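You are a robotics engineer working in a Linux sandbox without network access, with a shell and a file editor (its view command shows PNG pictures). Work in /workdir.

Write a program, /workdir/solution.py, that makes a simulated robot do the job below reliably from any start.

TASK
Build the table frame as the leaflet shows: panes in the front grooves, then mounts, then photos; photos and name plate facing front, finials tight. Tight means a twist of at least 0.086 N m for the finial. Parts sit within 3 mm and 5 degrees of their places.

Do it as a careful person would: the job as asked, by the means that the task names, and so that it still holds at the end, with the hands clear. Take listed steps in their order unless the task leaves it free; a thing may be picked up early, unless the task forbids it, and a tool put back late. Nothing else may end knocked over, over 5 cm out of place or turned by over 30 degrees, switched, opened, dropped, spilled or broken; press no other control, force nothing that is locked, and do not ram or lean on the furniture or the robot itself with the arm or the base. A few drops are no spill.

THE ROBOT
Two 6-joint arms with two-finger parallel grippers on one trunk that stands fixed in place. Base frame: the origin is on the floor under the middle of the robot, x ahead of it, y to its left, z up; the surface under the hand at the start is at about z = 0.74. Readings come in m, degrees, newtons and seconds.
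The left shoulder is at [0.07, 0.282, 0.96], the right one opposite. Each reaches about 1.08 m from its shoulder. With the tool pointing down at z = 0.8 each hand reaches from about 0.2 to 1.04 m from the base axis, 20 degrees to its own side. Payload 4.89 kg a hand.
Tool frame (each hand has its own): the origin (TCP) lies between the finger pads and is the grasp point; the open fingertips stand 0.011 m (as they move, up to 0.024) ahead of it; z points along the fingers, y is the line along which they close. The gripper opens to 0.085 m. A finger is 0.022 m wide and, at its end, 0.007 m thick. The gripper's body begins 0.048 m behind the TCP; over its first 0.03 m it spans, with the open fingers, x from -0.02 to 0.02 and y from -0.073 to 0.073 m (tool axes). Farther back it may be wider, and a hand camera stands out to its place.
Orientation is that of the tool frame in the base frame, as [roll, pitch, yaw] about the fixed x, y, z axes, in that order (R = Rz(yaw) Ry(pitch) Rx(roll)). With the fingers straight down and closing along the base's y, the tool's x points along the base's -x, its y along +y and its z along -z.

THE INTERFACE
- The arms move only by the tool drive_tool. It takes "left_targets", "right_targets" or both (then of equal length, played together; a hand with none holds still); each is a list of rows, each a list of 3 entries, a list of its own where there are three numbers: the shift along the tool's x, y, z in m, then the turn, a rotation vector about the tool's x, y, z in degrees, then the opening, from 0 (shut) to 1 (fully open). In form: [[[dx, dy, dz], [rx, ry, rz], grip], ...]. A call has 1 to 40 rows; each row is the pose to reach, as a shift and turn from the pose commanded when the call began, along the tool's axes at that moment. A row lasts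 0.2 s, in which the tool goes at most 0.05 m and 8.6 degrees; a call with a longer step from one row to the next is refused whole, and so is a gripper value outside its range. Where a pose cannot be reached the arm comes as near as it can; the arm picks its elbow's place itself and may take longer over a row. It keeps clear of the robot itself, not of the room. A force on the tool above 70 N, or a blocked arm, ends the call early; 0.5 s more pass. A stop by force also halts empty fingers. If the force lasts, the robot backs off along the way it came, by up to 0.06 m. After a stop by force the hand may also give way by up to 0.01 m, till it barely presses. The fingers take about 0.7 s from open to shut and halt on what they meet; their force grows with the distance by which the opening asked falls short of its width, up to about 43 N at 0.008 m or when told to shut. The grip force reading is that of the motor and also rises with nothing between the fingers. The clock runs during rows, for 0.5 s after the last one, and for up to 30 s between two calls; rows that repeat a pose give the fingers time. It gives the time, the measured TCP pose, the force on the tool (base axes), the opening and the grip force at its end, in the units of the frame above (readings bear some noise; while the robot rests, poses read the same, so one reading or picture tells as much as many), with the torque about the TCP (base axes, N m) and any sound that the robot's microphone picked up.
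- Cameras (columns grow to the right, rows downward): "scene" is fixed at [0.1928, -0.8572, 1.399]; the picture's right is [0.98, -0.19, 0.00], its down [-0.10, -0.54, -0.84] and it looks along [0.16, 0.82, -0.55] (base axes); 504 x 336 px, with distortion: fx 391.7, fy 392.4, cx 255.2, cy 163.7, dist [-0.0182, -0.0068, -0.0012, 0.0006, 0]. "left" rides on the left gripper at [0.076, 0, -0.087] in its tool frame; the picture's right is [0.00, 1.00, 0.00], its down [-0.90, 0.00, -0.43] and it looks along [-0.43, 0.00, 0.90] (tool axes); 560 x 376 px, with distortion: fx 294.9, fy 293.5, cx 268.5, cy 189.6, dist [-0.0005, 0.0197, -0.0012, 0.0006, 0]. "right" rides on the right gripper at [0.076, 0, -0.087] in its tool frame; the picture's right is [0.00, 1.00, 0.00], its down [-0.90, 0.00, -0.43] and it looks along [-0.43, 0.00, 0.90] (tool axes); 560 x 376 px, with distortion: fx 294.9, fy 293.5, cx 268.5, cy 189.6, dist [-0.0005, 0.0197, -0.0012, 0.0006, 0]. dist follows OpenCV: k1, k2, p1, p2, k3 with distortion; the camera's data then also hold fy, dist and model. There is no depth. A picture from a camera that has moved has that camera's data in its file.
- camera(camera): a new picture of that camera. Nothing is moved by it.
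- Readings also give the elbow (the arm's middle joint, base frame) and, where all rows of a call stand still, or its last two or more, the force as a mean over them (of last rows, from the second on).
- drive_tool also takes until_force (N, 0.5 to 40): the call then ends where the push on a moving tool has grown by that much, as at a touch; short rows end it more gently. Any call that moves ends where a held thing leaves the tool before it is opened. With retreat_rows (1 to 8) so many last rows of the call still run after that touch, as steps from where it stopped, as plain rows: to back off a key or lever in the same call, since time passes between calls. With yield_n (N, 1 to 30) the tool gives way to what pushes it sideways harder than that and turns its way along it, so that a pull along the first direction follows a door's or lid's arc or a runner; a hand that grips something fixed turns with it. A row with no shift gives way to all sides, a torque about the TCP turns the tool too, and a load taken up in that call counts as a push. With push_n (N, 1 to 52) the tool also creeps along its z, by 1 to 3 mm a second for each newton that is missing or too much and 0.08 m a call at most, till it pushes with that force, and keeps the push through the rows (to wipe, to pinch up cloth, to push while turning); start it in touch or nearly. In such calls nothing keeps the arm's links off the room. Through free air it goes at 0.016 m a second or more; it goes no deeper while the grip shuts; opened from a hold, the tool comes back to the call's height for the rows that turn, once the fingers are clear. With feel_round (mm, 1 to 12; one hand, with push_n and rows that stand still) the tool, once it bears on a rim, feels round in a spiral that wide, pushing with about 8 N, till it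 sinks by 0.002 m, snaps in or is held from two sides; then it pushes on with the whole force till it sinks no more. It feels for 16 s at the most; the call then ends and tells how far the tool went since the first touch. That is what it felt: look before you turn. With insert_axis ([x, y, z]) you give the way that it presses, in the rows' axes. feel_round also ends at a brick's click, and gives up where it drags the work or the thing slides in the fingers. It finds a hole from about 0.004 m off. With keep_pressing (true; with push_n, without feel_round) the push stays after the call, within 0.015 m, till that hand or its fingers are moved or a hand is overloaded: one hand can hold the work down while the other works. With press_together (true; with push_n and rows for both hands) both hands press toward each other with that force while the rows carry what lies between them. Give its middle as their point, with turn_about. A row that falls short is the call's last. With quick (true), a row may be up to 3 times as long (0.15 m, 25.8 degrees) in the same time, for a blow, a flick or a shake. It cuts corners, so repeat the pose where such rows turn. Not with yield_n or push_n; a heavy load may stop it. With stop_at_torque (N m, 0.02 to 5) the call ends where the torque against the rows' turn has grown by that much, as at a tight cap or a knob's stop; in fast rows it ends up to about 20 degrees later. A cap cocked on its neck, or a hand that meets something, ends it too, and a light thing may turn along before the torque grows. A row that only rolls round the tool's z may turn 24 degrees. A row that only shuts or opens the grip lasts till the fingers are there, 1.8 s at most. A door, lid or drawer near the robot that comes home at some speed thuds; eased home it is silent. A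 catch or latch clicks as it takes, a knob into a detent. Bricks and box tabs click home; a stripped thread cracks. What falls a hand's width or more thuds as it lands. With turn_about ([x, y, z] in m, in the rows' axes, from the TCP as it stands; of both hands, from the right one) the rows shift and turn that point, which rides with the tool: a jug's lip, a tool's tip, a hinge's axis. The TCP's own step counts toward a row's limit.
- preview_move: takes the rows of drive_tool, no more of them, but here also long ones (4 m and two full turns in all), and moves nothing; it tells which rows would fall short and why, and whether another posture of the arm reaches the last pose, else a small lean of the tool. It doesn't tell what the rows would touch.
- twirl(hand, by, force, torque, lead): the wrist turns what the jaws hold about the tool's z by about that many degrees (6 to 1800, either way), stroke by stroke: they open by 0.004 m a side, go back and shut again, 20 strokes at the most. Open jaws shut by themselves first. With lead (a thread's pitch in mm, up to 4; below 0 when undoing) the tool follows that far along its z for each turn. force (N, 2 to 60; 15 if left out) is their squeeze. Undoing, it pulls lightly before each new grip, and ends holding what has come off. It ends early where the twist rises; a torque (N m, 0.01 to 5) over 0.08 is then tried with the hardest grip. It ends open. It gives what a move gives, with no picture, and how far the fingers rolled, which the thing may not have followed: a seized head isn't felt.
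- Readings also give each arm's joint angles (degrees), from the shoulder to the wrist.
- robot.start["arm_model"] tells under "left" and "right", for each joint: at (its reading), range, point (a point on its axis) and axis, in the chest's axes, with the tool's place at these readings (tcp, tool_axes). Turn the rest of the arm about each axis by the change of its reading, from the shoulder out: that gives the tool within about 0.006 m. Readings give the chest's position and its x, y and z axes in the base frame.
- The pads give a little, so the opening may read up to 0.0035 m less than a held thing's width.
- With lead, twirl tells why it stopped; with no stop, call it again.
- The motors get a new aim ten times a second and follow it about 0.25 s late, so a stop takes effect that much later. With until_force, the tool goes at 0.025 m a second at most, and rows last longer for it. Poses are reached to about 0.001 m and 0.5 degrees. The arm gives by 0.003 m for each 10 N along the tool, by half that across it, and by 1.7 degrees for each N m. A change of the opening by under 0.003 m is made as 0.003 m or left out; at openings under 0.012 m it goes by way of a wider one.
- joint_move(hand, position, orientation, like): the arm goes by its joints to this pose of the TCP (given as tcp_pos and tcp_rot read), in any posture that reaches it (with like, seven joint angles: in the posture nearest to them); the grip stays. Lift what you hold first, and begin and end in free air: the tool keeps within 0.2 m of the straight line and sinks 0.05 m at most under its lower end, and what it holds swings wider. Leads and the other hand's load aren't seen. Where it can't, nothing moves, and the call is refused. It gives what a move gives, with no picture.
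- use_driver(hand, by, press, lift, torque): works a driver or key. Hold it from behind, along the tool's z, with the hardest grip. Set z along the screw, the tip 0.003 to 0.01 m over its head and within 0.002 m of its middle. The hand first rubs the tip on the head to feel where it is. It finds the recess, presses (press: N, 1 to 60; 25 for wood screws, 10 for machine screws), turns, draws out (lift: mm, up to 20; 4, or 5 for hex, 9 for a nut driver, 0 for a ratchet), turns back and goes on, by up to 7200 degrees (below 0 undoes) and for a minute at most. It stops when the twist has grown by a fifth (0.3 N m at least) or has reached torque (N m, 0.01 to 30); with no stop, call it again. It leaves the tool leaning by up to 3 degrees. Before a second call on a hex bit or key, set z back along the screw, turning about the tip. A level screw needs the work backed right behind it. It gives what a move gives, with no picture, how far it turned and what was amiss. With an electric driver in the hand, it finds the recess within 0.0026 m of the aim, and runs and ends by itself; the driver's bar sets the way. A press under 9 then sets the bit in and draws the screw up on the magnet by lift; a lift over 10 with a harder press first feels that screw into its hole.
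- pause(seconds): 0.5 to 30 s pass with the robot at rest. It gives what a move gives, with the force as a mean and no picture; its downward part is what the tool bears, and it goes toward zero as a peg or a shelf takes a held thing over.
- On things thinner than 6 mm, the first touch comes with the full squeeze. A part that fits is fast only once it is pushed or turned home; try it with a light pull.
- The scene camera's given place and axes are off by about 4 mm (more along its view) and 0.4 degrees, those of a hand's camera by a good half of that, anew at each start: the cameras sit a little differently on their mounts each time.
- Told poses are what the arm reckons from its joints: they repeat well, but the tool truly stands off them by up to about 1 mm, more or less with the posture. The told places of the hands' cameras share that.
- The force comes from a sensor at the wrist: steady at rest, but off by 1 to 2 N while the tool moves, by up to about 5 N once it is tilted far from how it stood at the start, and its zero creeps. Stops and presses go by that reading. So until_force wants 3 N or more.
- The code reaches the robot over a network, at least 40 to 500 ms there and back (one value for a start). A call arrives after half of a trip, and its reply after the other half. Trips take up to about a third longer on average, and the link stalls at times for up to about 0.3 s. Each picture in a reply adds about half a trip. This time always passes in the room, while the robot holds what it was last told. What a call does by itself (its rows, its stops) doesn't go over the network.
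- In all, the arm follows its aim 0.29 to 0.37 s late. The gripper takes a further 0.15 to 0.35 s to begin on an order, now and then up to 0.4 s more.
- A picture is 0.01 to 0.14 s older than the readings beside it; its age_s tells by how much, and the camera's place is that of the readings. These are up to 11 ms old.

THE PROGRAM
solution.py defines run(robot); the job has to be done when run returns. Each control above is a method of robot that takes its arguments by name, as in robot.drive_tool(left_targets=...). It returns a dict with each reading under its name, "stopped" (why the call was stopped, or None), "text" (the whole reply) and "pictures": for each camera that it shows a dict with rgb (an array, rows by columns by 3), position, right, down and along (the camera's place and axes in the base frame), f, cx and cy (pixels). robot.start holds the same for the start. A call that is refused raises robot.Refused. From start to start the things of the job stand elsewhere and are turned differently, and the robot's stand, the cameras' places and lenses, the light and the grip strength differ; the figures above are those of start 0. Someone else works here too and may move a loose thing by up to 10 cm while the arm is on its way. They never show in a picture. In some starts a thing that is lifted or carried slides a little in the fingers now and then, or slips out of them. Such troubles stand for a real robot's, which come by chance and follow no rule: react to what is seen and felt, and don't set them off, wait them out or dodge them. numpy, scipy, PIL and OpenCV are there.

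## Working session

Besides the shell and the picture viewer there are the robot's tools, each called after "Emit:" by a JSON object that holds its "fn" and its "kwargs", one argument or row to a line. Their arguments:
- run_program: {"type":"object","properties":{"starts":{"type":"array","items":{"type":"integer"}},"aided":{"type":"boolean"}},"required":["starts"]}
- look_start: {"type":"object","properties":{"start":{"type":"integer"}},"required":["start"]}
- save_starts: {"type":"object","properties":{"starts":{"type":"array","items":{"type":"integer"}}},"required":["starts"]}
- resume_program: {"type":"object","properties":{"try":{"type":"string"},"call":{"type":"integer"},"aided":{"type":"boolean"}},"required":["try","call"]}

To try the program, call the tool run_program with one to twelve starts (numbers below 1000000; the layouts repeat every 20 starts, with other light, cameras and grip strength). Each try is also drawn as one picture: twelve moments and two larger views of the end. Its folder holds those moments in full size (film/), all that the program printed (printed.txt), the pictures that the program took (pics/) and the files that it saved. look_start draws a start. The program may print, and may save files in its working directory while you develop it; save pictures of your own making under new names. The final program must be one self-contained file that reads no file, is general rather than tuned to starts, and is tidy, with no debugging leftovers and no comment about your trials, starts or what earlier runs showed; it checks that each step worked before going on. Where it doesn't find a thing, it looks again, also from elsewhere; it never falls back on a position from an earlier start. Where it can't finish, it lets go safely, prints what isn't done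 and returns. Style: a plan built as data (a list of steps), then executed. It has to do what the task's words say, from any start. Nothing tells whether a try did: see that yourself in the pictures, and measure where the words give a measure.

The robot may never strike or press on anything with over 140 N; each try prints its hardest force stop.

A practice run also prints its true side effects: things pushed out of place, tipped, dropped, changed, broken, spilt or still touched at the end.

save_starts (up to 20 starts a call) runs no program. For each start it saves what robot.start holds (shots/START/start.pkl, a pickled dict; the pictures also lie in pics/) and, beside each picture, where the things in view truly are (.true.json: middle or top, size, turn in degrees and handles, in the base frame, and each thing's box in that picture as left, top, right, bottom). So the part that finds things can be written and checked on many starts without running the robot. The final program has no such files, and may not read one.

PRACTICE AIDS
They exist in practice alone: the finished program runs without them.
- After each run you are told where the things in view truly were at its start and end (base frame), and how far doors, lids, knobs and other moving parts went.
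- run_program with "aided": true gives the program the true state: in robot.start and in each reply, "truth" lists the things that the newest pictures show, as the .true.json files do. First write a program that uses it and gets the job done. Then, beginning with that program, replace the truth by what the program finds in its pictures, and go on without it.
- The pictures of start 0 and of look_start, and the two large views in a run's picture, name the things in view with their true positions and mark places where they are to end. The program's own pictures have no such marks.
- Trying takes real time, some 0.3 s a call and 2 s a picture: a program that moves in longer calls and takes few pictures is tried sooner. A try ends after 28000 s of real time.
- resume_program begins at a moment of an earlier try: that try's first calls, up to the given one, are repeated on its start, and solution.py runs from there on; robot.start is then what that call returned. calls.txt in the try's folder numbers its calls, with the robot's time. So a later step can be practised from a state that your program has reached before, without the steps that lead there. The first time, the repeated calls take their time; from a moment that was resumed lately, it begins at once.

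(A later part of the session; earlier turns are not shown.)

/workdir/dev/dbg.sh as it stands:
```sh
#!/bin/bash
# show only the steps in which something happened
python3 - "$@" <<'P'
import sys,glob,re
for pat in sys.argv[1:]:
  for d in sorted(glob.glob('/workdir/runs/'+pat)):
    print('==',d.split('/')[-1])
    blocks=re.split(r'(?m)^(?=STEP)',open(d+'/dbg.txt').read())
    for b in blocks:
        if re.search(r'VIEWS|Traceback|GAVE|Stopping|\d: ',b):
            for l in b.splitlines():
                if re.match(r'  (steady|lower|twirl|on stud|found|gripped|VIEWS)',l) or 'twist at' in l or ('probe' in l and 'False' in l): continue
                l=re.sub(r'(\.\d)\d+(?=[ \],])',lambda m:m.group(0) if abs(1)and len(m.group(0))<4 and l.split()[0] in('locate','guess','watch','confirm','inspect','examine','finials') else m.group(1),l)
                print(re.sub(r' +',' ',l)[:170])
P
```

```bash
cd /workdir; dev/dbg.sh 014_start17 014_start18 | grep -vE '^ (inspect|room 3.0 \w+ \[ 0\. 0\. 1[23])|heard: thud' | uniq | cut -c1-150
```

```text
== 014_start17
STEP 0 double post 2 [12] 53
 take double post 22.3 [ 0.1 -0.2 -0.2 0.1 -0.2 -0.0] [-0.3 0.7 0.3] 20.7
 DROP double post [ -8.7 -83.1 201.2]
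double post 3: dropped
 guess 0.16 [-0.04 -0.08 -0.21 -0.02 0.03 -0.16]
 guess 0.21 [-0.05 -0.13 -0.26 -0.03 0.06 -0.08]
 locate double post 80 [1.21 1.21 1.14 1.14 1.09 1.09] [ 435.69 -213.25 801.69 0.09 0.11 179.42]
 sought double post [ -26.0 -163.0 20.1] [ 0.0 0.1 179.4] True
 take double post 22.3 [-0.2 0.0 -0.2 -0.2 -0.0 0.0] [0.7 0.4 0.4] 20.5
 lifted 97 22.3 [ 0.3 0.4 -0.6] [ -0.0 -0.0 -80.3 -0.2 -0.0 0.0]
 watch 0.76 [-0.14 -0.11 0.7 -0.12 0.04 -0.01] 22.3 101
 watch 0.75 [-0.01 -0.56 -0.24 -0.12 -0.02 0.16] 22.3 106
 examine [0. 0. 0. 0. 0. 0. 0. 0.] [ -0.22 -0.15 134.65 127.37 127.04 0.22]
 hand over [ 0. -16.8 24. -69.2 -69.2 -69.2] (34, 22.4) [ 421.6 -95.2 1184.7 -100.7 101.0 41.7]
 take double post 22.8 [-0.3 -0.1 -0.6 0.1 -0.3 0.0] [-2.3 2.1 0. ] 21.0
 hand over [ 0. 0. 120. 127.2 -127.2 -0. ] (38, 22.4) [ 421.7 -9.9 1123.5 100.9 -100.9 41.6]
 take double post 22.8 [ 0.1 0.5 -1.0 -0.2 -0.1 -0.1] [-5.2 1. 1.1] 21.0
 watch 0.77 [ 0.51 -0.21 -0.59 0.14 -0.23 -0.01] 22.8 133
 confirm double post 0.75 [-0.25 0.29 -0.21 0.05 0.04 0.27] 144 308.9
STEP 1 end post 3 [8] 144
 take end post 22.3 [-0.0 -0.5 0.7 0.3 -0. 0.2] [0.2 0.8 0.2] 21.0
 DROP end post [-139.4 -246.0 201.0]
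end post 4: dropped
 guess 0.29 [-4.48 -3.53 0.18 -0.29 0.14 0.83]
 guess 0.78 [-0.24 -0.7 0.37 0. 0.02 0.12]
 sought end post [-145.2 -250.1 -9.6] [0. 0.0 0.2] False
 take end post 22.3 [ 0.4 0.1 -0.6 -0.1 0.2 0.2] [0.2 0.4 0.6] 21.0
 watch 0.82 [-0.33 0.44 0.14 0.05 0.13 0.02] 22.3 183
 confirm end post 0.79 [-0.16 0.28 0.13 0.1 0.02 0.21] 194 406.5
STEP 3 end post 0 [20] 221
 take end post 22.3 [ 0.3 -0.0 0.2 0.1 0.1 0.0] [-0.2 0. 0.7] 20.3
 DROP end post [ 0.6 151.6 31.9]
end post 1: dropped
 guess 0.85 [ 0.17 0.28 0.15 0.05 -0. -0.25]
 sought end post [ 0.1 152.0 0.1] [ 0.0 -0. -0.2] True
STEP 4 hill photo 0 [15] 248
 take hill photo 3.2 [-0.4 0.4 -0.5 0.1 0.1 0.2] [-0.3 0.4 0.2] 16.2
 #257 drive r t=517 [ 416.2 -421.2 919.6] [-179.9, -0.1, -90.6] F [0.0, 0.4, 0.6] w 0.0 stopped in row 5 (right hand): the held thing left the tool
hill photo 1: the hill photo slipped out of the fingers
 guess 0.0 [0. 0. 0. 0. 0. 0.]
 guess 0.84 [-0.16 -0.8 -0.43 0.04 0.04 0.24]
 sought hill photo [ -44.9 -372.2 -30.1] [ 0.0 0.0 -0.0] False
 take hill photo 2.8 [ 0.6 -0.0 0.1 0.2 0.2 -0.1] [-0.5 0.4 0.8] 15.5
 DROP hill photo [ -31.8 -253.2 180.6]
hill photo 1: dropped
 guess 0.27 [ 0.5 -0. 24.25 0.04 0.01 -0.07]
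 guess 0.85 [-0.12 -2.26 0.09 -0.09 0.02 0.2 ]
 sought hill photo [ -45.0 -373.8 -30.0] [-0.0 0.0 0.0] False
 take hill photo 2.8 [-0.5 0.5 0. 0.0 0.0 -0.1] [-0.6 0.4 -0.1] 15.4
 watch 0.85 [ 0.35 -0.15 0.6 0.19 -0.05 0.09] 2.8 312
 confirm hill photo 0.92 [ 0.16 0.71 0.31 0.12 -0.02 0.07] 324 627.5
STEP 8 mount 1 [8] 398
 take mount 2.3 [-0.2 0.1 -0.7 -0.0 -0.1 0.2] [-0.5 0.6 0. ] 15.5
 DROP mount [ 85.6 -206.2 180.8 ]
mount 2: dropped
 guess 0.64 [ 0.69 2.67 0.23 -0.11 2.81 0.25]
 sought mount [0.6 2.8 0.2] [-0.1 2.8 0.0] True
 take mount 3.2 [ 0.7 2.2 -0.1 -0.2 0.1 -0.1] [ 1. -0.5 0.7] 16.0
 lifted 433 3.2 [ 0.5 -0.5 -0.8] [ 0.1 -1.4 -79.9 -0.2 0. -0.1]
 watch 0.67 [-0.03 -2.22 1.72 0. -0.05 -0.18] 2.8 437
 watch 0.63 [ 0.21 0.09 -0.9 0.13 0.01 0.23] 2.8 442
 examine [0. 0. 0. 0.] [ -3.06 0.19 133.34 -127.33 -127.22 0.08]
 watch 0.66 [-0.09 -0.25 -0.46 -0.15 0.03 0.12] 2.8 447
 confirm mount 0.56 [ 0.11 0.1 -0.08 -0.05 0.07 0.07] 458 882.0
STEP 11 pane 1 [14] 506
 take pane 2.3 [-0.1 0.0 -0.4 -0.1 -0.2 0.0] [-0.3 0.4 0.5] 15.6
 DROP pane [-27.2 109.2 181.1]
pane 2: dropped
 guess 0.7 [ 3.67 -0.54 0.03 -0.15 1.31 0.23]
 sought pane [-3.0 -0.4 0.0] [-0.1 1.3 0.0] True
 room 2.3 right [-15.9 -20. 139.4 100.8 100.8 41.7] (21, 2.6) [ 0.6 -0. -0.7]
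 take pane 0.0 [-0.1 1.5 -2.6 -0.3 0.0 0.2] [1.8 0.7 5.1] 12.9
pane 2: the fingers did not get hold of the pane
 guess 0.79 [ 3.87 -0.26 0.18 0.06 1.52 0.11]
 sought pane [-2.8 -0.1 0.1] [ 0.0 1.5 -0.0] True
 room 2.8 right [ -14.1 -20. 134.1 -100.8 100.8 -41.7] (26, 2.6) [ 0.6 -0. -0.7]
 take pane 9.9 [-0.3 0.3 -0.5 -0.1 0.1 -0.0] [0.3 1.1 0.4] 21.1
 lifted 582 9.7 [ 0.3 1.3 -2.8] [ -0.4 -54.1 -58.3 -0.2 0.1 -0.0]
 watch 0.45 [ 0.08 0.1 -5.25 -0.11 0.03 -0.13] 2.8 586
 watch 0.42 [ 0.01 2.48 -1.43 1.13 0. -0. ] 2.8 591
pane 2: the pane cannot be made out in the hand
pane 2: the right arm did not get where it was sent (it fell short)
pane 2: the left arm did not get where it was sent (it fell short)
pane 2: the pane slipped out of the fingers
 GAVE UP the pane could not be fitted in 8 attempts
STEP 14 finial 1 [16] 661
 room 3.0 left [ 0. 0. 15.2 127.2 127.2 0. ] (34, 21) [ 0. 0. -1.]
 take finial 20.7 [-0.3 -0.5 -0.3 -0.2 -0.1 0.1 ] [ 0.2 -0.3 1.3] 21.2
 DROP finial [ 0.4 51.4 174.1]
finial 2: dropped
finial 2: the left arm did not get where it was sent (it fell short)
 GAVE UP the finial could not be fitted in 8 attempts
Traceback (most recent call last):
 File "solution.py", line 1897, in run
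 part,seat=perform(cell,step)
 ~~~~~~~^^^^^^^^^^^
 File "solution.py", line 1796, in perform
 raise Missing(f"the {step.kind} could not be fitted in {ATTEMPTS} attempts")
<run_path>.Missing: the finial could not be fitted in 8 attempts

During handling of the above exception, another exception occurred:

Traceback (most recent call last):
 File "solution.py", line 1902, in run
 stand_back(cell); put_down(cell); cell.fallen.clear()
 ~~~~~~~~~~^^^^^^
 File "solution.py", line 1629, in stand_back
 cell.park(arm)
 ~~~~~~~~~^^^^^
 File "solution.py", line 1110, in park
 arm.go(home)
 ~~~~~~^^^^^^
 File "solution.py", line 762, in go
 raise Trouble(f"the {self.name} arm did not get where it was sent ({stopped or 'it fell short'})")
<run_path>.Trouble: the left arm did not get where it was sent (it fell short)

== 014_start18
STEP 0 double post 2 [12] 53
 take double post 22.2 [ 0.8 0.2 -0.1 0.1 0.1 -0.2] [-0.1 0. 0.3] 43.3
 DROP double post [ 0.1 -49.9 201.7]
double post 3: dropped
 guess 0.15 [-0.09 -0.14 -0.2 -0.11 0.08 -0.27]
 guess 0.19 [-0.17 -0.19 -0.01 -0.07 0.09 -0.24]
 locate double post 80 [1.13 1.13 1.07 1.07 0.92 0.92] [ 444.22 -188.35 801.98 0.01 -0.14 -175.59]
 sought double post [ -17.3 -138.3 20.1] [ 0.0 -0.1 -175.5] True
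 take double post 22.2 [ 0.3 0.1 0.2 -0.2 0.0 0.0] [-0.4 -0.4 0.5] 43.2
 #96 drive r t=220 [ 444.5 -188.7 972.5] [179.8, -0.1, -85.6] F [-0.2, -0.6, -0.4] w 0.0 stopped in row 8 (right hand): the held thing left the tool
double post 3: the double post slipped out of the fingers
 guess 0.24 [-3.58 -2.32 0.62 -0.13 -3.66 0.52]
 guess 0.19 [ 0.08 -0.15 0.15 -0.13 -0.03 0.14]
 locate double post 80 [1.03 1.03 0.95 0.95 0.84 0.84] [ 444.56 -187.69 800.99 0.69 0.63 -178.07]
 sought double post [ -17.0 -137.6 19.1] [ 0.6 0.6 -178.0] True
 take double post 22.6 [ 0.3 0.2 -0.0 -0.0 0. 0.1] [-0.3 -0.2 0.2] 43.2
 lifted 120 22.5 [-0.4 -0.1 -0.4] [ -0.2 -0.8 -79.8 -0.0 0. 0.1]
 watch 0.67 [ 0.32 0.67 0.4 0.33 -0.12 -0.15] 22.6 124
 watch 0.72 [ 0.17 0.9 0.53 -0. -0.09 -0.13] 22.6 129
 examine [0. 0. 0. 0. 0. 0. 0. 0.] [ 1.24 0.48 133.98 -126.91 -127.53 0.59]
 hand over [ 0. -16.8 24. -69.2 -69.2 -69.2] (34, 22.4) [ 421.8 -94.5 1185.0 -100.9 100.4 41.7]
 take double post 22.6 [ 0.2 -0.1 0.2 -0.1 0.0 0.1] [-3.1 -0.8 1.5] 42.3
 hand over [ 0. 0. 120. 127.2 -127.2 -0. ] (38, 22.4) [ 421.6 -10.2 1123.8 100.8 -100.8 41.7]
 take double post 22.2 [-0.1 0.3 0.2 -0.3 0.0 0.1 ] [-2. -0.7 -0.2] 42.7
 watch 0.75 [ 0.2 -0.01 0.06 0.09 -0.12 0. ] 22.2 156
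 confirm double post 0.73 [ 0.36 0.24 -0.08 0.07 -0.03 -0.39] 168 386.1
STEP 1 end post 3 [8] 168
 take end post 22.2 [ 0.7 0.1 -0.2 -0.3 0.4 0.1] [-0.9 -0.4 0.6] 43.1
 DROP end post [-137.8 -245.9 201. ]
end post 4: dropped
 guess 0.25 [-0.61 -0.5 5.35 -0.15 0.26 -0.15]
 guess 0.22 [ 0.04 0.26 -0.11 0.19 -0.04 0.18]
 locate end post 80 [1.2 1.15 1.12 1.12 1.08 1.08] [ 287.68 -277.01 762.72 102.67 10.59 -136.54]
 sought end post [-173.9 -227.0 -19.1] [ 102.6 10.5 -136.5] True
 room 3.0 left [-18.1 0. 24. 0. 90. 0. ] (32, 20.0) [-0.2 -0.0 -0.9]
 take end post 19.9 [-0.7 -1.7 2.2 0.2 0.0 0.1] [-1. -1. 0.5] 43.1
 #202 drive l t=477 [ 268.2 -279. 829.3] [-179.4, 16.1, 11.3] F [-0.6, -0.2, 0.1] w 0.0 stopped in row 10 (left hand): the held thing left the tool
end post 4: the end post slipped out of the fingers
 guess 0.27 [-3.89 -3.38 0.38 0.29 -0.53 0.17]
 guess 0.21 [-0.12 0.32 0.05 0.21 0.09 -0.35]
 locate end post 80 [1.16 1.08 1.05 1.04 1.03 0.99] [ 285.37 -276.06 762.82 102.64 10.83 -136.88]
 sought end post [-176.2 -226.0 -19.0] [ 102.6 10.8 -136.8] True
 room 3.0 left [-18.1 0. 24. 0. 90. 0. ] (32, 20.0) [-0.2 -0.0 -0.9]
 take end post 19.9 [-1.9 1.2 -1.5 -0.0 -0.0 -0.0] [-0.8 -0.5 1.3] 42.7
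 lifted 227 19.9 [ 3.2 -0.7 -4.1] [-22.0 -0.3 -78. -0.0 0.8 -0.2]
end post 4: the left arm did not get where it was sent (it fell short)
 guess 0.0 [0. 0. 0. 0. 0. 0.]
 locate end post 80 [1.21 1.2 1.15 1.12 1.1 1.09] [334.05 473.73 751.38 -51.36 93.01 -93.41]
 sought end post [-127.6 523.7 -30.4] [-51.3 93.0 -93.4] True
 room 3.0 left [ 0. -16.8 24. -69.2 -69.2 -69.2] (34, 22.4) [-0.0 -0.0 -1. ]
 take end post 22.6 [ 0.7 0.1 0.3 -0.1 0.2 0.2] [-0.4 -0.5 0.4] 43.1
 #255 drive l t=634 [355.4 460.4 833.5] [178.9, 0.1, -33.5] F [-0.1, -0.2, 0.8] w 0.0 stopped in row 15 (left hand): the held thing left the tool
end post 4: the end post slipped out of the fingers
 guess 0.0 [0. 0. 0. 0. 0. 0.]
 locate end post 80 [1.21 1.21 1.17 1.16 1.15 1.14] [327.48 477.11 750.77 -50.51 94.15 -96.06]
 sought end post [-134.2 527.1 -31.0] [-50.5 94.1 -96.0] True
 room 3.0 left [ 0. -16.8 24. -69.2 -69.2 -69.2] (34, 22.4) [-0.0 -0.0 -1. ]
 take end post 22.2 [ 0.6 -0.6 0.5 -0.2 0.0 -0.0] [-0.4 -0.1 0.7] 43.1
 lifted 279 22.2 [0.3 0. 0.1] [ 0.4 2.9 -79.6 -0.2 0.0 0.0]
 watch 0.76 [-0.01 -0.52 0.47 -2.08 0.04 0.04] 22.2 283
 watch 0.77 [ 0.14 -0.18 -0. -0.12 -0.07 0.23] 22.2 288
 examine [0. 0. 0. 0. 0. 0. 0. 0.] [-24.15 0.13 15.62 67.86 67.49 70.5 ]
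 hand over [ 0. 0. 120. 127.2 127.2 0. ] (38, 22.4) [ 421.7 -9.5 1124.3 100.0 -100.1 42.6]
 take end post 22.6 [-0.4 -0.0 -0.1 0.3 0.0 -0.1] [ 0.1 -1. -0.3] 42.5
 watch 0.74 [ 0.2 0.58 -1.02 0.12 0.03 0.02] 22.6 304
 confirm end post 0.74 [-0.26 0.01 0.03 0.1 0.03 0.43] 319 791.2
STEP 3 end post 0 [20] 346
 take end post 22.2 [ 0.0 -0.8 -0.4 0.1 0.2 -0.0] [-0.2 -0.2 0.8] 42.9
 DROP end post [ 0.5 151.5 32.6]
end post 1: dropped
 guess 0.77 [ 0.21 0.13 0.04 0.08 -0.04 -0.35]
 sought end post [ 0.2 151.9 0.0] [ 0.0 -0.0 -0.3] True
STEP 4 hill photo 0 [15] 373
 take hill photo 2.7 [-0.4 0.4 -0.2 0.2 -0. -0.0] [-0.6 0.2 -0.4] 37.7
 DROP hill photo [ -9.3 -56.4 179.7]
hill photo 1: dropped
 guess 0.36 [-0.11 -0.22 0.42 0.02 -0.01 -0.04]
 guess 0.26 [-0.13 -0.23 -0.15 0.11 0.12 0.03]
 locate hill photo 80 [1.31 1.29 0.98 0.97 0.94 0.93] [ 531.69 -391.78 825.46 159.68 -0.52 -82.62]
 sought hill photo [ -33.5 -341.8 -29.7] [-0.2 54.7 -0.3] True
 room 3.0 right [-10.1 -49.8 63.5 -94.1 -49.0 -94.1] (25, 2.6) [ 0.3 0.8 -0.4]
 take hill photo 10.1 [-0.9 -1.5 -1.8 0.7 -0.0 0.3 ] [-3.8 -2.1 4.1] 42.6
 lifted 418 3.0 [-7.8 -0.3 -2.5] [ 43.3 -55.0 -38.3 0.1 -0.9 -0.1]
hill photo 1: the right arm did not get where it was sent (it fell short)
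 watch 0.81 [ -0.15 -12.21 -9.58 -16.58 -0.04 0.32] 2.7 428
 watch 0.76 [ 0.4 0.69 -0.2 0.23 0.09 -0.58] 2.7 433
 examine [-1.16 -0.03 1.16 0.03] [-72.49 0.25 41.78 56.91 57.18 76.04]
 hand over [ 0. 0. 128.0 127.2 127.2 0. ] (20, 2.6) [ 421.7 -91.8 1146.4 -106.1 106.1 35.3]
 take hill photo 2.7 [-0.4 0.6 -0.2 0.1 -0.2 -0.1 ] [-1. -0.3 1.7] 37.4
 watch 0.76 [-0.09 0.13 0.1 -0.11 0.04 -0.08] 2.7 449
 confirm hill photo 0.81 [ 0.09 -0.1 -0.05 0.06 -0.09 0.16] 461 1111.1
STEP 7 mount 0 [None] 509
 take mount 2.3 [-0.2 0.4 0.0 0.1 0. 0.0] [ 0.3 -0.3 1. ] 37.2
 #518 drive l t=1229 [561.8 194.7 927.5] [-179.9, 0.0, 90.1] F [-0.3, 0.1, 0.4] w 0.0 stopped in row 5 (left hand): the held thing left the tool
mount 1: the mount slipped out of the fingers
 guess 0.7 [ 2.43 -0.12 0.18 -0.01 1.83 0.02]
 sought mount [ 2.5 101.1 0.1] [-0.0 1.8 -0.0] True
STEP 8 mount 1 [8] 535
 take mount 2.3 [ 0.1 -0.1 -0.1 -0.0 -0. -0.1] [-1.1 0.3 -0.3] 37.4
 DROP mount [ 85.8 -205.0 181.2]
mount 2: dropped
 guess 0.62 [ 0.83 4.23 -0.08 0.07 2.43 0.15]
 sought mount [ 1.0 4.4 -0.0] [0.0 2.4 0.3] True
 take mount 3.1 [-0.3 0.5 0.2 -0.7 0.1 0.2 ] [2.7 0.2 0.7] 37.4
 lifted 570 3.0 [1.8 0.1 0.2] [ 0.3 -3.4 -79.8 -0.5 0.1 0.1 ]
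 watch 0.69 [ 0.06 -4.54 1.31 -0.08 -0.04 -0.02] 2.7 574
 watch 0.58 [ 0.24 -0.47 -0.06 -0.29 -0.02 0.27] 2.7 579
 examine [0. 0. 0. 0.] [ -4.96 0.3 132.53 127.27 126.72 0.49]
 watch 0.67 [-0.16 0.07 0.56 0.19 0.07 -0.18] 2.7 584
 probe (0, 0) True [ 0. 0.6 148.5 0.1 -0.1 0.0] [ 0.3 -0.3 2.4]
 watch 0.65 [-0.16 -0.02 0.2 0.05 0.05 -0.13] 2.7 590
 confirm mount 0.58 [-0.38 0.13 17.8 0.13 0.16 -0.31] 601 1387.6
mount 2: the mount does not sit right
 guess 0.5 [-0.16 -0.04 16.74 -0.14 0.12 0.15]
 guess 0.27 [-0.43 0.31 0.31 0.11 0.07 0.05]
 locate mount 80 [1.25 1.25 1.22 1.19 1.03 1. ] [ 552.83 -358.43 753.14 -98.95 -44.51 -98.81]
 sought mount [ 91.2 -308.4 -28.6] [-37.9 84.2 37.3] True
 GAVE UP the mount lies where the fingers cannot get at it
Traceback (most recent call last):
 File "solution.py", line 1897, in run
 part,seat=perform(cell,step)
 ~~~~~~~^^^^^^^^^^^
 File "solution.py", line 1793, in perform
 return step.action(cell, step.kind, seat), seat
 ~~~~~~~~~~~^^^^^^^^^^^^^^^^^^^^^^^
 File "solution.py", line 1680, in slide_sheet
 arm = fetch(cell, kind, seat)
 File "solution.py", line 1365, in fetch
 return regrip(cell, pick_up(cell, [arm, arm.other], part, all_grips(kind)), facing)
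 ~~~~~~~^^^^^^^^^^^^^^^^^^^^^^^^^^^^^^^^^^^^^^^^^^^^^^^
 File "solution.py", line 1331, in pick_up
 arm, grip = roomy_grip(cell, arms, part, grips)
 ~~~~~~~~~~^^^^^^^^^^^^^^^^^^^^^^^^^
 File "solution.py", line 1304, in roomy_grip
 raise Missing(f"the {part.name} lies where the fingers cannot get at it")
<run_path>.Missing: the mount lies where the fingers cannot get at it

During handling of the above exception, another exception occurred:

Traceback (most recent call last):
 File "solution.py", line 1902, in run
 stand_back(cell); put_down(cell); cell.fallen.clear()
 ~~~~~~~~~~^^^^^^
 File "solution.py", line 1629, in stand_back
 cell.park(arm)
 ~~~~~~~~~^^^^^
 File "solution.py", line 1110, in park
 arm.go(home)
 ~~~~~~^^^^^^
 File "solution.py", line 762, in go
 raise Trouble(f"the {self.name} arm did not get where it was sent ({stopped or 'it fell short'})")
<run_path>.Trouble: the right arm did not get where it was sent (it fell short)
```

```bash
cd /workdir; dev/dbg.sh 014_start19 014_start2 | grep -vE '^ (inspect|room 3.0 \w+ \[ 0\. 0\. 1[23])|heard: thud' | uniq | cut -c1-150
```

```text
== 014_start19
STEP 0 double post 2 [12] 53
 take double post 22.8 [-0.3 -0.8 -0.0 0.1 0.1 -0.3] [ 0.4 -0.1 0.2] 43.4
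 DROP double post [ 0.7 -50.8 200.8]
double post 3: dropped
 guess 0.15 [-0.05 -0.01 -0.06 0.01 0.02 0.08]
 guess 0.18 [ 0.05 -0.16 0.18 -0.14 -0.01 0.39]
 locate double post 80 [1.19 1.19 1.12 1.12 0.91 0.91] [ 445.2 -178.85 802.18 -0.03 -0.13 -174.43]
 sought double post [ -16.9 -129. 20.3] [ -0.0 -0.1 -174.4] True
 take double post 22.4 [-0.0 -0.1 -0.0 -0.2 -0.1 0.1] [ 0.2 -0.3 0. ] 42.9
 lifted 97 22.4 [ 0.5 0.2 -1.1] [ 0.1 -0.1 -80.2 -0.3 -0.1 0.1]
 watch 0.74 [-0.16 -0.31 0.42 -0.25 0.18 -0.3 ] 22.4 101
 watch 0.74 [0. 0.33 0.34 0.05 0.01 0.2 ] 22.4 106
 examine [0. 0. 0. 0. 0. 0. 0. 0.] [ 0.48 -0.16 134.16 -127.08 -127.3 -0.22]
 hand over [ 0. -16.8 24. -69.2 -69.2 -69.2] (34, 22.4) [ 422.1 -94.5 1184.9 -100.8 100.7 41.7]
 take double post 22.4 [-0.2 -0.1 0.2 0.1 0.1 -0.3] [ 0.7 0.3 -2.1] 42.9
 hand over [ 0. 0. 120. 127.2 -127.2 -0. ] (38, 22.4) [ 422.2 -9.8 1123.7 100.7 -100.8 41.8]
 take double post 22.4 [-0.2 -0.6 -0.6 0.3 -0.0 -0.0] [ 1.9 -1.2 -2.3] 43.1
 watch 0.77 [-0.16 -0.13 -1.44 0.03 0.09 -0.07] 22.4 133
 confirm double post 0.74 [ 0.21 -0.08 -0.1 0. -0.04 -0.42] 147 315.5
STEP 1 end post 3 [8] 147
 take end post 22.4 [ 0.0 -0.6 -0.3 0.0 -0.1 -0.1] [0.1 0. 0.1] 43.1
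 DROP end post [-132.9 -242.1 200.8]
end post 4: dropped
 guess 0.34 [-4.33 -3.4 0.3 -0.15 -0.32 0.41]
 guess 0.44 [-3.36 1.94 -0.23 -0.09 -3.84 0.16]
 locate end post 80 [1.22 1.21 1.15 1.14 1.13 1.11] [462.87 -99.42 770.51 -0.07 -0.37 178.88]
 sought end post [ 0.7 -49.5 -11.3] [ -0.0 -0.3 178.8] True
 take end post 22.4 [-0.3 -0.6 -0.1 0.0 -0.1 0.1] [-0.5 -0.2 0.3] 43.4
 lifted 181 22.4 [-0.1 -0.2 -0.5] [ -0.4 -0.2 -80.1 0.1 -0.1 0.1]
 watch 0.77 [ 0.18 0.47 12.34 0.1 -0.09 -0.31] 22.4 185
 watch 0.81 [ 0.39 0.79 -0.18 -0.06 -0.19 0.26] 22.4 190
 examine [0. 0. 0. 0. 0. 0. 0. 0.] [ 1.89 0.58 122.83 127.18 127.29 -0.54]
 watch 0.75 [-0.16 -0.16 -0.68 0.18 0.11 -0. ] 22.4 195
 confirm end post 0.7 [-0.27 -0.25 0.08 -0.01 0.14 -0.44] 212 450.3
STEP 3 end post 0 [20] 240
 take end post 22.8 [-0.0 -0.6 0.2 0. 0. -0.0] [ 0.2 -0.5 -0.1] 42.7
 DROP end post [ 0.3 151.6 31.9]
end post 1: dropped
 guess 0.36 [-3.06 3.71 0.13 -0.11 -4.04 -0.45]
 guess 0.12 [-0.27 0.2 0.1 -0.01 -0.02 0.05]
 locate end post 80 [1.09 0.96 0.91 0.9 0.86 0.84] [459.9 103.16 796.34 -4.3 -8.04 -0.71]
 sought end post [ -2.3 153.0 14.5] [-4.3 -8.0 -0.7] True
 take end post 22.8 [ 0.9 0.5 -0.9 0.0 0.2 0.0] [0. 0.2 0.2] 42.8
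 lifted 274 22.8 [ 0. -0.6 -1.5] [ -5.2 12.1 -79.3 0.1 0.2 0.1]
 watch 0.85 [ 0.07 0.38 0.57 0.03 -0.1 0.39] 22.8 278
 watch 0.76 [-0.18 -0.5 0.16 -0.28 0.11 -0.32] 22.8 283
 examine [0. 0. 0. 0. 0. 0. 0. 0.] [ -1.66 -0.11 135.03 127.11 126.96 0.54]
 hand over [ 0. -16.8 24. -69.2 -69.2 -69.2] (34, 22.4) [ 422.2 -4.3 1184.7 101.0 100.9 -41.5]
 take end post 22.8 [-0.2 -0.1 0.4 -0.0 -0.1 0.0] [ 3.2 -1.1 -2.8] 43.0
 hand over [ 0. 0. 120. 127.2 127.2 0. ] (38, 22.4) [ 422.1 -89.6 1123.5 -100.9 -100.8 -41.7]
 take end post 22.8 [ 0.1 0.3 -0.0 -0.2 0.3 0.2 ] [ 0. -0.7 -2.6] 42.6
 watch 0.73 [-0.18 0.18 0.76 0.09 0.04 -0.01] 22.8 310
 confirm end post 0.74 [ 0.4 0.32 0.14 0.11 -0.06 -0.2 ] 327 677.5
STEP 4 hill photo 0 [15] 327
 take hill photo 2.7 [ 0.0 0.3 0.5 0.0 -0. -0.3] [ 0. 0.1 -0.3] 37.7
 DROP hill photo [ -5.6 -17.3 180.9]
hill photo 1: dropped
 guess 0.31 [-0.08 -0.53 0.41 0.1 0.01 0.06]
 guess 0.3 [-0.03 -0.72 -0. 0.75 0.57 0.15]
 locate hill photo 80 [1.02 1.02 1. 0.9 0.8 0.76] [ 446.89 -214.52 833.69 -1.78 144.9 -105.87]
 sought hill photo [ -12.7 -285.6 13.2] [-72.3 -0.5 1.2] True
 room 3.0 right [ 0. -51.4 63.5 -69.2 -69.2 -69.2] (15, 2.6) [-0.0 0.3 -0.9]
 take hill photo 2.7 [-0.2 1.8 0.9 0.0 0.3 -0.2] [ 1.1 -0.3 -1.4] 37.8
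 lifted 372 2.7 [ 1.4 -0.2 -2.1] [ 24.2 1.2 -75.5 -0.0 0.3 -0.2]
 watch 0.76 [ 0.01 -0.05 0. 0.5 -0.04 0.15] 2.7 376
 watch 0.82 [ 0.23 0.6 0.09 0.17 -0.05 -0.24] 2.7 381
 examine [-1.07 -0.03 1.07 0.03] [-63.47 0.24 50.7 69.52 69.53 68.98]
 hand over [ 0. 0. 128.0 127.2 127.2 0. ] (20, 2.6) [ 422.2 -90.5 1146.8 -100.6 100.8 41.9]
 take hill photo 2.7 [ 0.2 0.1 0.2 0.1 0.0 -0.2] [ 1.7 -0.2 -1.9] 38.0
 watch 0.79 [-0.28 -0.11 0.33 0.02 0.05 -0.11] 2.7 397
 confirm hill photo 0.81 [ 0.25 0.06 0.28 -0.14 -0.07 -0.15] 409 866.2
STEP 8 mount 1 [8] 484
 take mount 2.4 [-0.1 0. -0.4 0.0 -0.1 0.0] [-0.1 -0.3 -0.3] 37.1
 DROP mount [ 71.0 -171.4 180.9]
mount 2: dropped
 guess 0.72 [ 3.69 -0.49 0.14 0.15 1.7 0.07]
 sought mount [ 3.7 -0.6 0.1] [0.1 1.7 0.2 ] True
 take mount 2.7 [-0.0 -0.1 -0.0 -0.2 0.0 0.1] [ 0.9 -0.5 -0.4] 37.9
 lifted 518 2.7 [ 0.6 -0.3 -1.3] [ 0.3 -1.9 -79.8 -0.1 0.0 0.1]
 watch 0.52 [-0.17 -1.99 0.87 -0.06 0.12 0.04] 2.7 522
 watch 0.65 [ 0.36 1.42 -0.55 0.09 -0.14 0.13] 2.7 527
 examine [0. 0. 0. 0.] [ -0.63 0.18 133.77 127.45 127.07 0.01]
 watch 0.46 [-0.14 0.15 0.62 -0.04 -0.04 0.06] 2.7 532
 confirm mount 0.42 [ 0.57 -0.13 0.19 -0.06 -0.06 0.73] 542 1126.7
mount 2: the mount does not sit right
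 guess 0.66 [ 0.37 0.27 0.12 -0.08 0.09 0.72]
 sought mount [0.4 0.1 0.1] [-0.0 0.0 0.8] True
STEP 11 pane 1 [14] 616
 take pane 2.4 [ 0.4 0.8 0.0 0.0 -0. -0.0] [0.1 0.1 0.2] 37.4
 DROP pane [-19.8 73.3 181.7 ]
pane 2: dropped
 guess 0.77 [ 3.72 -2.23 0.02 0.28 1.7 0.78]
 sought pane [-2.8 -2.3 0.0] [0.2 1.7 0.9 ] True
 room 2.2 right [-15.9 -20. 139.4 100.8 100.8 41.7] (21, 2.6) [ 0.6 0.0 -0.7]
 take pane 6.0 [-0.1 -0.0 -0.1 0.6 0.2 -0.1] [-2.9 -2.4 2.1] 40.9
 lifted 661 6.0 [-2.8 -1.9 0.2] [ -0.2 54.9 -57.6 0.7 0.2 -0.1]
 #662 drive r t=1374 [ 446.9 -73.1 1115.6] [137.0, -0.4, 91.1] F [-1.7, -2.3, 1.3] w 0.0 stopped in row 4 (right hand): the held thing left the tool
pane 2: the pane slipped out of the fingers
 guess 0.37 [-0.48 -0.09 -4.4 0.32 0.23 -0.28]
 guess 0.42 [ 1.05 -4.67 -0.24 -0.29 -2.65 0.12]
 locate pane 80 [1.49 1.47 1.29 1.28 1.19 1.07] [ 642.39 -59.01 754.29 126.79 -0.42 -127.31]
 sought pane [180.1 -9.0 -27.5] [ -0.3 -89.7 0.3] True
 GAVE UP the pane lies where the fingers cannot get at it
Traceback (most recent call last):
 File "solution.py", line 1897, in run
 part,seat=perform(cell,step)
 ~~~~~~~^^^^^^^^^^^
 File "solution.py", line 1793, in perform
 return step.action(cell, step.kind, seat), seat
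 ~~~~~~~~~~~^^^^^^^^^^^^^^^^^^^^^^^
 File "solution.py", line 1680, in slide_sheet
 arm = fetch(cell, kind, seat)
 File "solution.py", line 1365, in fetch
 return regrip(cell, pick_up(cell, [arm, arm.other], part, all_grips(kind)), facing)
 ~~~~~~~^^^^^^^^^^^^^^^^^^^^^^^^^^^^^^^^^^^^^^^^^^^^^^^
 File "solution.py", line 1331, in pick_up
 arm, grip = roomy_grip(cell, arms, part, grips)
 ~~~~~~~~~~^^^^^^^^^^^^^^^^^^^^^^^^^
 File "solution.py", line 1304, in roomy_grip
 raise Missing(f"the {part.name} lies where the fingers cannot get at it")
<run_path>.Missing: the pane lies where the fingers cannot get at it

During handling of the above exception, another exception occurred:

Traceback (most recent call last):
 File "solution.py", line 1902, in run
 stand_back(cell); put_down(cell); cell.fallen.clear()
 ~~~~~~~~~~^^^^^^
 File "solution.py", line 1629, in stand_back
 cell.park(arm)
 ~~~~~~~~~^^^^^
 File "solution.py", line 1110, in park
 arm.go(home)
 ~~~~~~^^^^^^
 File "solution.py", line 762, in go
 raise Trouble(f"the {self.name} arm did not get where it was sent ({stopped or 'it fell short'})")
<run_path>.Trouble: the right arm did not get where it was sent (it fell short)

== 014_start2
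STEP 0 double post 2 [12] 53
 take double post 22.8 [-0.3 0.4 -0.0 0. 0.1 -0.1] [-0.5 0. 0.8] 40.3
 DROP double post [ 0.2 -50.5 201.0]
double post 3: dropped
 guess 0.1 [-0.18 -0.01 -0.03 0.06 0.09 -0. ]
 guess 0.16 [-0.05 -0.14 -0.05 -0.04 -0.02 -0.21]
 locate double post 80 [1.16 1.16 1.11 1.11 1.01 1.01] [ 439.32 -240.3 801.96 -0.08 0.01 -4.35]
 sought double post [ -22.5 -140.1 20.1] [-0.0 0.0 -4.3] True
 take double post 22.8 [ 0.4 -0.1 -0.0 0.0 0.0 -0.0] [0.3 0.2 1.4] 40.0
 lifted 97 22.8 [ 0. 0.1 -0.1] [ -0.2 -0.6 -80.2 0.0 0.0 -0.0]
double post 3: the double post slipped out of the fingers
 guess 0.31 [ 0.51 0.05 0.48 -0. -0.22 -0.03]
 guess 0.15 [-0.16 -0.13 -0.12 -0.01 0.09 -0.41]
 locate double post 80 [1.11 1.11 1.05 1.05 1.04 1.04] [ 462.78 -129.04 791.65 0.09 128.01 -126.54]
 sought double post [ 0.8 -28.8 9.8] [ 0.0 128.0 -126.5] True
 room 3.0 right [ 0. -20.8 24. -69.2 -69.2 -69.2] (34, 22.4) [ 0. 0.0 -1. ]
 take double post 22.4 [-0.0 -0.4 0.4 0.0 -0.2 0.0] [0. 0.7 0.7] 40.0
 lifted 133 22.4 [-0.6 0.2 -0.7] [ -0.9 -0.0 -79.5 0.0 -0.2 0.0]
 watch 0.61 [ 0.08 -1.88 -0.07 0.29 -0.02 -0. ] 22.4 137
 watch 0.78 [-0.1 0.6 1.33 0.37 0.01 0.76] 22.4 142
 examine [0. 0. 0. 0. 0. 0. 0. 0.] [-22.58 -0.02 19.24 70.51 69.58 69.4 ]
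 hand over [ 0. 0. 120. 127.2 127.2 0. ] (38, 22.4) [ 421.9 -140.9 1123.8 -101.1 -101.1 -41.4]
 take double post 22.8 [-0.5 -0.4 -0.6 0.1 -0.3 0.0] [2.8 1.1 0.3] 39.5
 watch 0.66 [ 0.02 2.93 -1.85 -2.08 -0.05 -0.02] 22.8 158
 confirm double post 0.65 [ 0.16 -0.18 0.04 0.03 -0.08 -0.01] 172 438.1
STEP 1 end post 3 [8] 172
 take end post 22.4 [-0.2 -0.5 -0.2 -0.1 -0.2 -0.1] [-0.1 0. 0.6] 40.3
 DROP end post [-139.3 -245.8 200.7]
end post 4: dropped
 guess 0.15 [ 0.25 0.07 -0.07 0.03 -0.15 -0.14]
 guess 0.84 [ 0.23 -0.26 0.33 -0.09 0.03 -0.91]
 sought end post [-144.7 -250.2 -9.7] [-0.0 0.0 -0.8] False
 take end post 22.4 [ 0.0 -0.4 -0.3 0.1 -0.4 -0.0] [0.8 0.4 0.4] 40.1
 watch 0.71 [ 0.41 0.37 0.33 -0.02 -0.2 0.01] 22.4 211
 confirm end post 0.73 [ 0.07 0.27 0.11 0.02 -0.08 0.51] 224 557.7
STEP 3 end post 0 [20] 249
 take end post 22.8 [-0.3 0.3 -0.1 -0.3 -0.1 0.1 ] [-0.4 0.4 0.7] 39.9
 #258 drive l t=630 [316.9 149.8 932.1] [179.8, 0.1, 89.1] F [-0.7, 0.5, -0.5] w 0.0 stopped in row 5 (left hand): the held thing left the tool
end post 1: the end post slipped out of the fingers
 guess 0.21 [ 4.3 -3.59 0.58 -0.27 -0.59 -0.17]
 guess 0.46 [-0.4 4.99 -0.18 0.02 0.24 0.08]
 locate end post 80 [0.9 0.85 0.81 0.74 0.71 0.71] [467.91 -59. 770.93 -4.5 -5.91 -71.68]
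 take end post 22.8 [-0.5 -0.2 -0.8 -0. -0.1 0. ] [ 0.2 -0.4 0.6] 40.4
 DROP end post [ -1.1 151.3 99.5]
end post 1: dropped
 guess 0.17 [-0.3 -0.16 15.55 -0.17 0.21 -0.09]
 guess 0.11 [ 0.17 -0.03 0.31 -0.04 -0.02 -0.95]
 locate end post 80 [0.96 0.95 0.92 0.9 0.89 0.89] [273.54 210. 872.06 60.86 78.98 -80.37]
 locate end post 80 [0.97 0.97 0.96 0.94 0.94 0.93] [515.27 56.86 782.24 68.68 92.5 77.54]
 locate end post 80 [0.9 0.84 0.82 0.82 0.77 0.75] [ 461.61 -34.93 938.39 143.72 -108.34 -0.81]
 locate end post 80 [0.95 0.94 0.91 0.91 0.9 0.87] [ 461.82 -150.38 905.96 -53.11 -171.98 -0.13]
 locate end post 80 [1.19 1.16 1.16 1.14 1.13 1.11] [516.27 56.43 785.02 -86.25 64.57 -46.7 ]
 sought end post [ 54.3 156.6 3.2] [-86.2 64.5 -46.7 ] True
 room 3.0 left [ 0. -15.3 17.3 -50.5 -50.5 -79.3] (34, 22.4) [ 0.1 0.1 -0.9]
 take end post 22.8 [-1. -0.9 0.5 0.3 0.0 -0.0] [-1. 0.4 -0.7] 40.1
 lifted 460 22.8 [-0.6 0.6 -1.9] [ 15.7 -5.6 -77.6 0.2 -0.0 -0.0]
 watch 0.7 [ 0.09 -0.2 0.11 0.48 0.09 -0.48] 22.8 464
 watch 0.76 [-0.05 -0.42 0.43 -0.08 0.01 -0.02] 22.8 469
 examine [0. 0. 0. 0. 0. 0. 0. 0.] [-20.43 0.03 5.73 50.49 51.07 78.83]
 hand over [ 0. 0. 120. 127.2 -127.2 -0. ] (38, 22.4) [ 421.9 -52.8 1129.5 92.6 -92.4 50.5]
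 take end post 22.8 [ 1.0 0.1 -0.0 0.2 -0.2 -0.1] [ 0.1 -1.1 0.6] 40.0
 watch 0.69 [ 0.05 -0.06 0. 0.08 0.02 -0.01] 22.4 485
 confirm end post 0.72 [ 0.22 0.1 -0.38 -0.07 0.01 -0.38] 501 1235.5
STEP 4 hill photo 0 [15] 501
 take hill photo 2.8 [ 0.3 -0.0 -0.2 0.1 -0. -0.1] [0.2 0.8 1.3] 34.3
 DROP hill photo [ -9.3 -55.8 179.8]
hill photo 1: dropped
 guess 0.33 [ 0.11 -0.38 0.08 0.16 -0.08 0.05]
 guess 0.24 [ 0.17 -0.75 -0.43 -0. -0.05 -0.21]
 locate hill photo 80 [1.49 1.48 1.47 0.88 0.88 0.84] [ 493.75 -323.07 762.73 56.3 -80.67 72.3 ]
 sought hill photo [ 13.8 -348.5 -18.3] [-69.4 64.8 54.0] True
 room 2.2 right [-15.9 -20. -12.4 35.1 35.1 84.9] (15, 2.6) [ 0.2 0.6 -0.7 ]
 take hill photo 0.0 [-0.5 -0.0 -2.8 0.2 -0.0 -0.0] [-1.3 -0.4 0.5] 31.3
hill photo 1: the fingers did not get hold of the hill photo
 guess 0.01 [ 0.04 0. 0.01 0. 0. -0.01]
 guess 0.14 [-0.07 -0.27 -0.27 -0.06 -0.01 0.16]
 locate hill photo 80 [1.57 1.13 1.04 0.82 0.78 0.77] [ 493.41 -321.48 762.25 56.46 -80.67 72.56]
 sought hill photo [ 14.0 -347.0 -18.8] [-69.6 64.6 54.2 ] True
 room 2.2 right [-12.7 -20. -14.6 -27.4 27.4 -86.9] (13, 2.6) [ 0.2 0.7 -0.5]
 take hill photo 4.8 [-0.9 0.2 0.2 0.2 -0.0 0.1] [-1.3 -0.6 0.8] 36.5
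 lifted 567 3.2 [-0.8 0.2 -0.9] [ 16.4 -63.5 -45.1 0. 0.0 0.0]
 watch 0.49 [ 0.11 1.34 2.16 -0.85 -0.07 0.01] 2.8 572
 watch 0.56 [-0.09 -0.09 -0.25 -0.23 -0.15 0. ] 2.8 577
 examine [-0.5 0.24 0.5 -0.24] [-20.3 0.02 19.49 -0.7 -1.04 90.01]
 hand over [ 0. -51.4 63.5 -69.2 -69.2 -69.2] (15, 2.6) [ 421.8 -154.9 1155.5 -101.2 101.2 41.3]
 take hill photo 2.8 [-0.7 0.1 -0.1 0.0 -0.3 -0.1] [0.3 1.7 0.3] 34.8
 hand over [ 0. 0. 128.0 127.2 -127.2 -0. ] (20, 2.6) [ 421.9 -58.9 1146.8 100.9 -100.9 41.6]
 take hill photo 2.8 [ 0.1 -0.1 -0.3 0.0 0.0 -0.0] [ 0.9 -0.2 0.6] 34.3
 watch 0.79 [ 0.01 3.12 0.87 1.2 -0.01 0.07] 2.8 604
 confirm hill photo 0.79 [ 0.07 -0.31 0.03 -0.03 -0.13 -0.19] 621 1557.7
STEP 8 mount 1 [8] 695
 take mount 2.4 [ 0.5 0.6 -0.4 0.2 0.1 -0.0] [0.8 1. 0. ] 34.0
 DROP mount [ 85.3 -205.6 181.3]
mount 2: dropped
 guess 0.59 [ 0.54 1.85 -0.01 -0.12 2.86 -0.09]
 guess 0.28 [ 1.09 4.98 0.63 0.07 -4.07 -0.01]
 locate mount 80 [1.49 1.48 1.28 1.14 1.01 0.99] [ 592.9 -149.75 752.68 69.33 68.73 -70.31]
 sought mount [130.9 -49.5 -29.1] [ 68.4 -69.0 68.7] True
 GAVE UP the mount lies where the fingers cannot get at it
STEP 11 pane 1 [14] 772
 take pane 2.4 [-0.3 0.6 0.1 0.1 -0.1 0.3] [-1.2 1.3 1.4] 33.6
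 DROP pane [-26.8 109.3 180.8]
pane 2: dropped
 guess 0.34 [ 0.13 0.01 -0.16 0.12 0.04 0.11]
 guess 0.21 [-0.91 -4.7 0.15 0.32 2.87 0.24]
 locate pane 80 [1.38 1.17 1.17 0.97 0.97 0.95] [ 592.62 -149.42 755.03 70.11 -69.35 67.52]
 sought pane [ 129.4 -176.2 -28.8] [-69.5 -67.4 -69.2] True
 GAVE UP the pane lies where the fingers cannot get at it
Traceback (most recent call last):
 File "solution.py", line 1897, in run
 part,seat=perform(cell,step)
 ~~~~~~~^^^^^^^^^^^
 File "solution.py", line 1793, in perform
 return step.action(cell, step.kind, seat), seat
 ~~~~~~~~~~~^^^^^^^^^^^^^^^^^^^^^^^
 File "solution.py", line 1680, in slide_sheet
 arm = fetch(cell, kind, seat)
 File "solution.py", line 1365, in fetch
 return regrip(cell, pick_up(cell, [arm, arm.other], part, all_grips(kind)), facing)
 ~~~~~~~^^^^^^^^^^^^^^^^^^^^^^^^^^^^^^^^^^^^^^^^^^^^^^^
 File "solution.py", line 1331, in pick_up
 arm, grip = roomy_grip(cell, arms, part, grips)
 ~~~~~~~~~~^^^^^^^^^^^^^^^^^^^^^^^^^
 File "solution.py", line 1304, in roomy_grip
 raise Missing(f"the {part.name} lies where the fingers cannot get at it")
<run_path>.Missing: the pane lies where the fingers cannot get at it

During handling of the above exception, another exception occurred:

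Traceback (most recent call last):
 File "solution.py", line 1902, in run
 stand_back(cell); put_down(cell); cell.fallen.clear()
 ~~~~~~~~~~^^^^^^
 File "solution.py", line 1629, in stand_back
 cell.park(arm)
 ~~~~~~~~~^^^^^
 File "solution.py", line 1110, in park
 arm.go(home)
 ~~~~~~^^^^^^
 File "solution.py", line 762, in go
 raise Trouble(f"the {self.name} arm did not get where it was sent ({stopped or 'it fell short'})")
<run_path>.Trouble: the right arm did not get where it was sent (it fell short)
```

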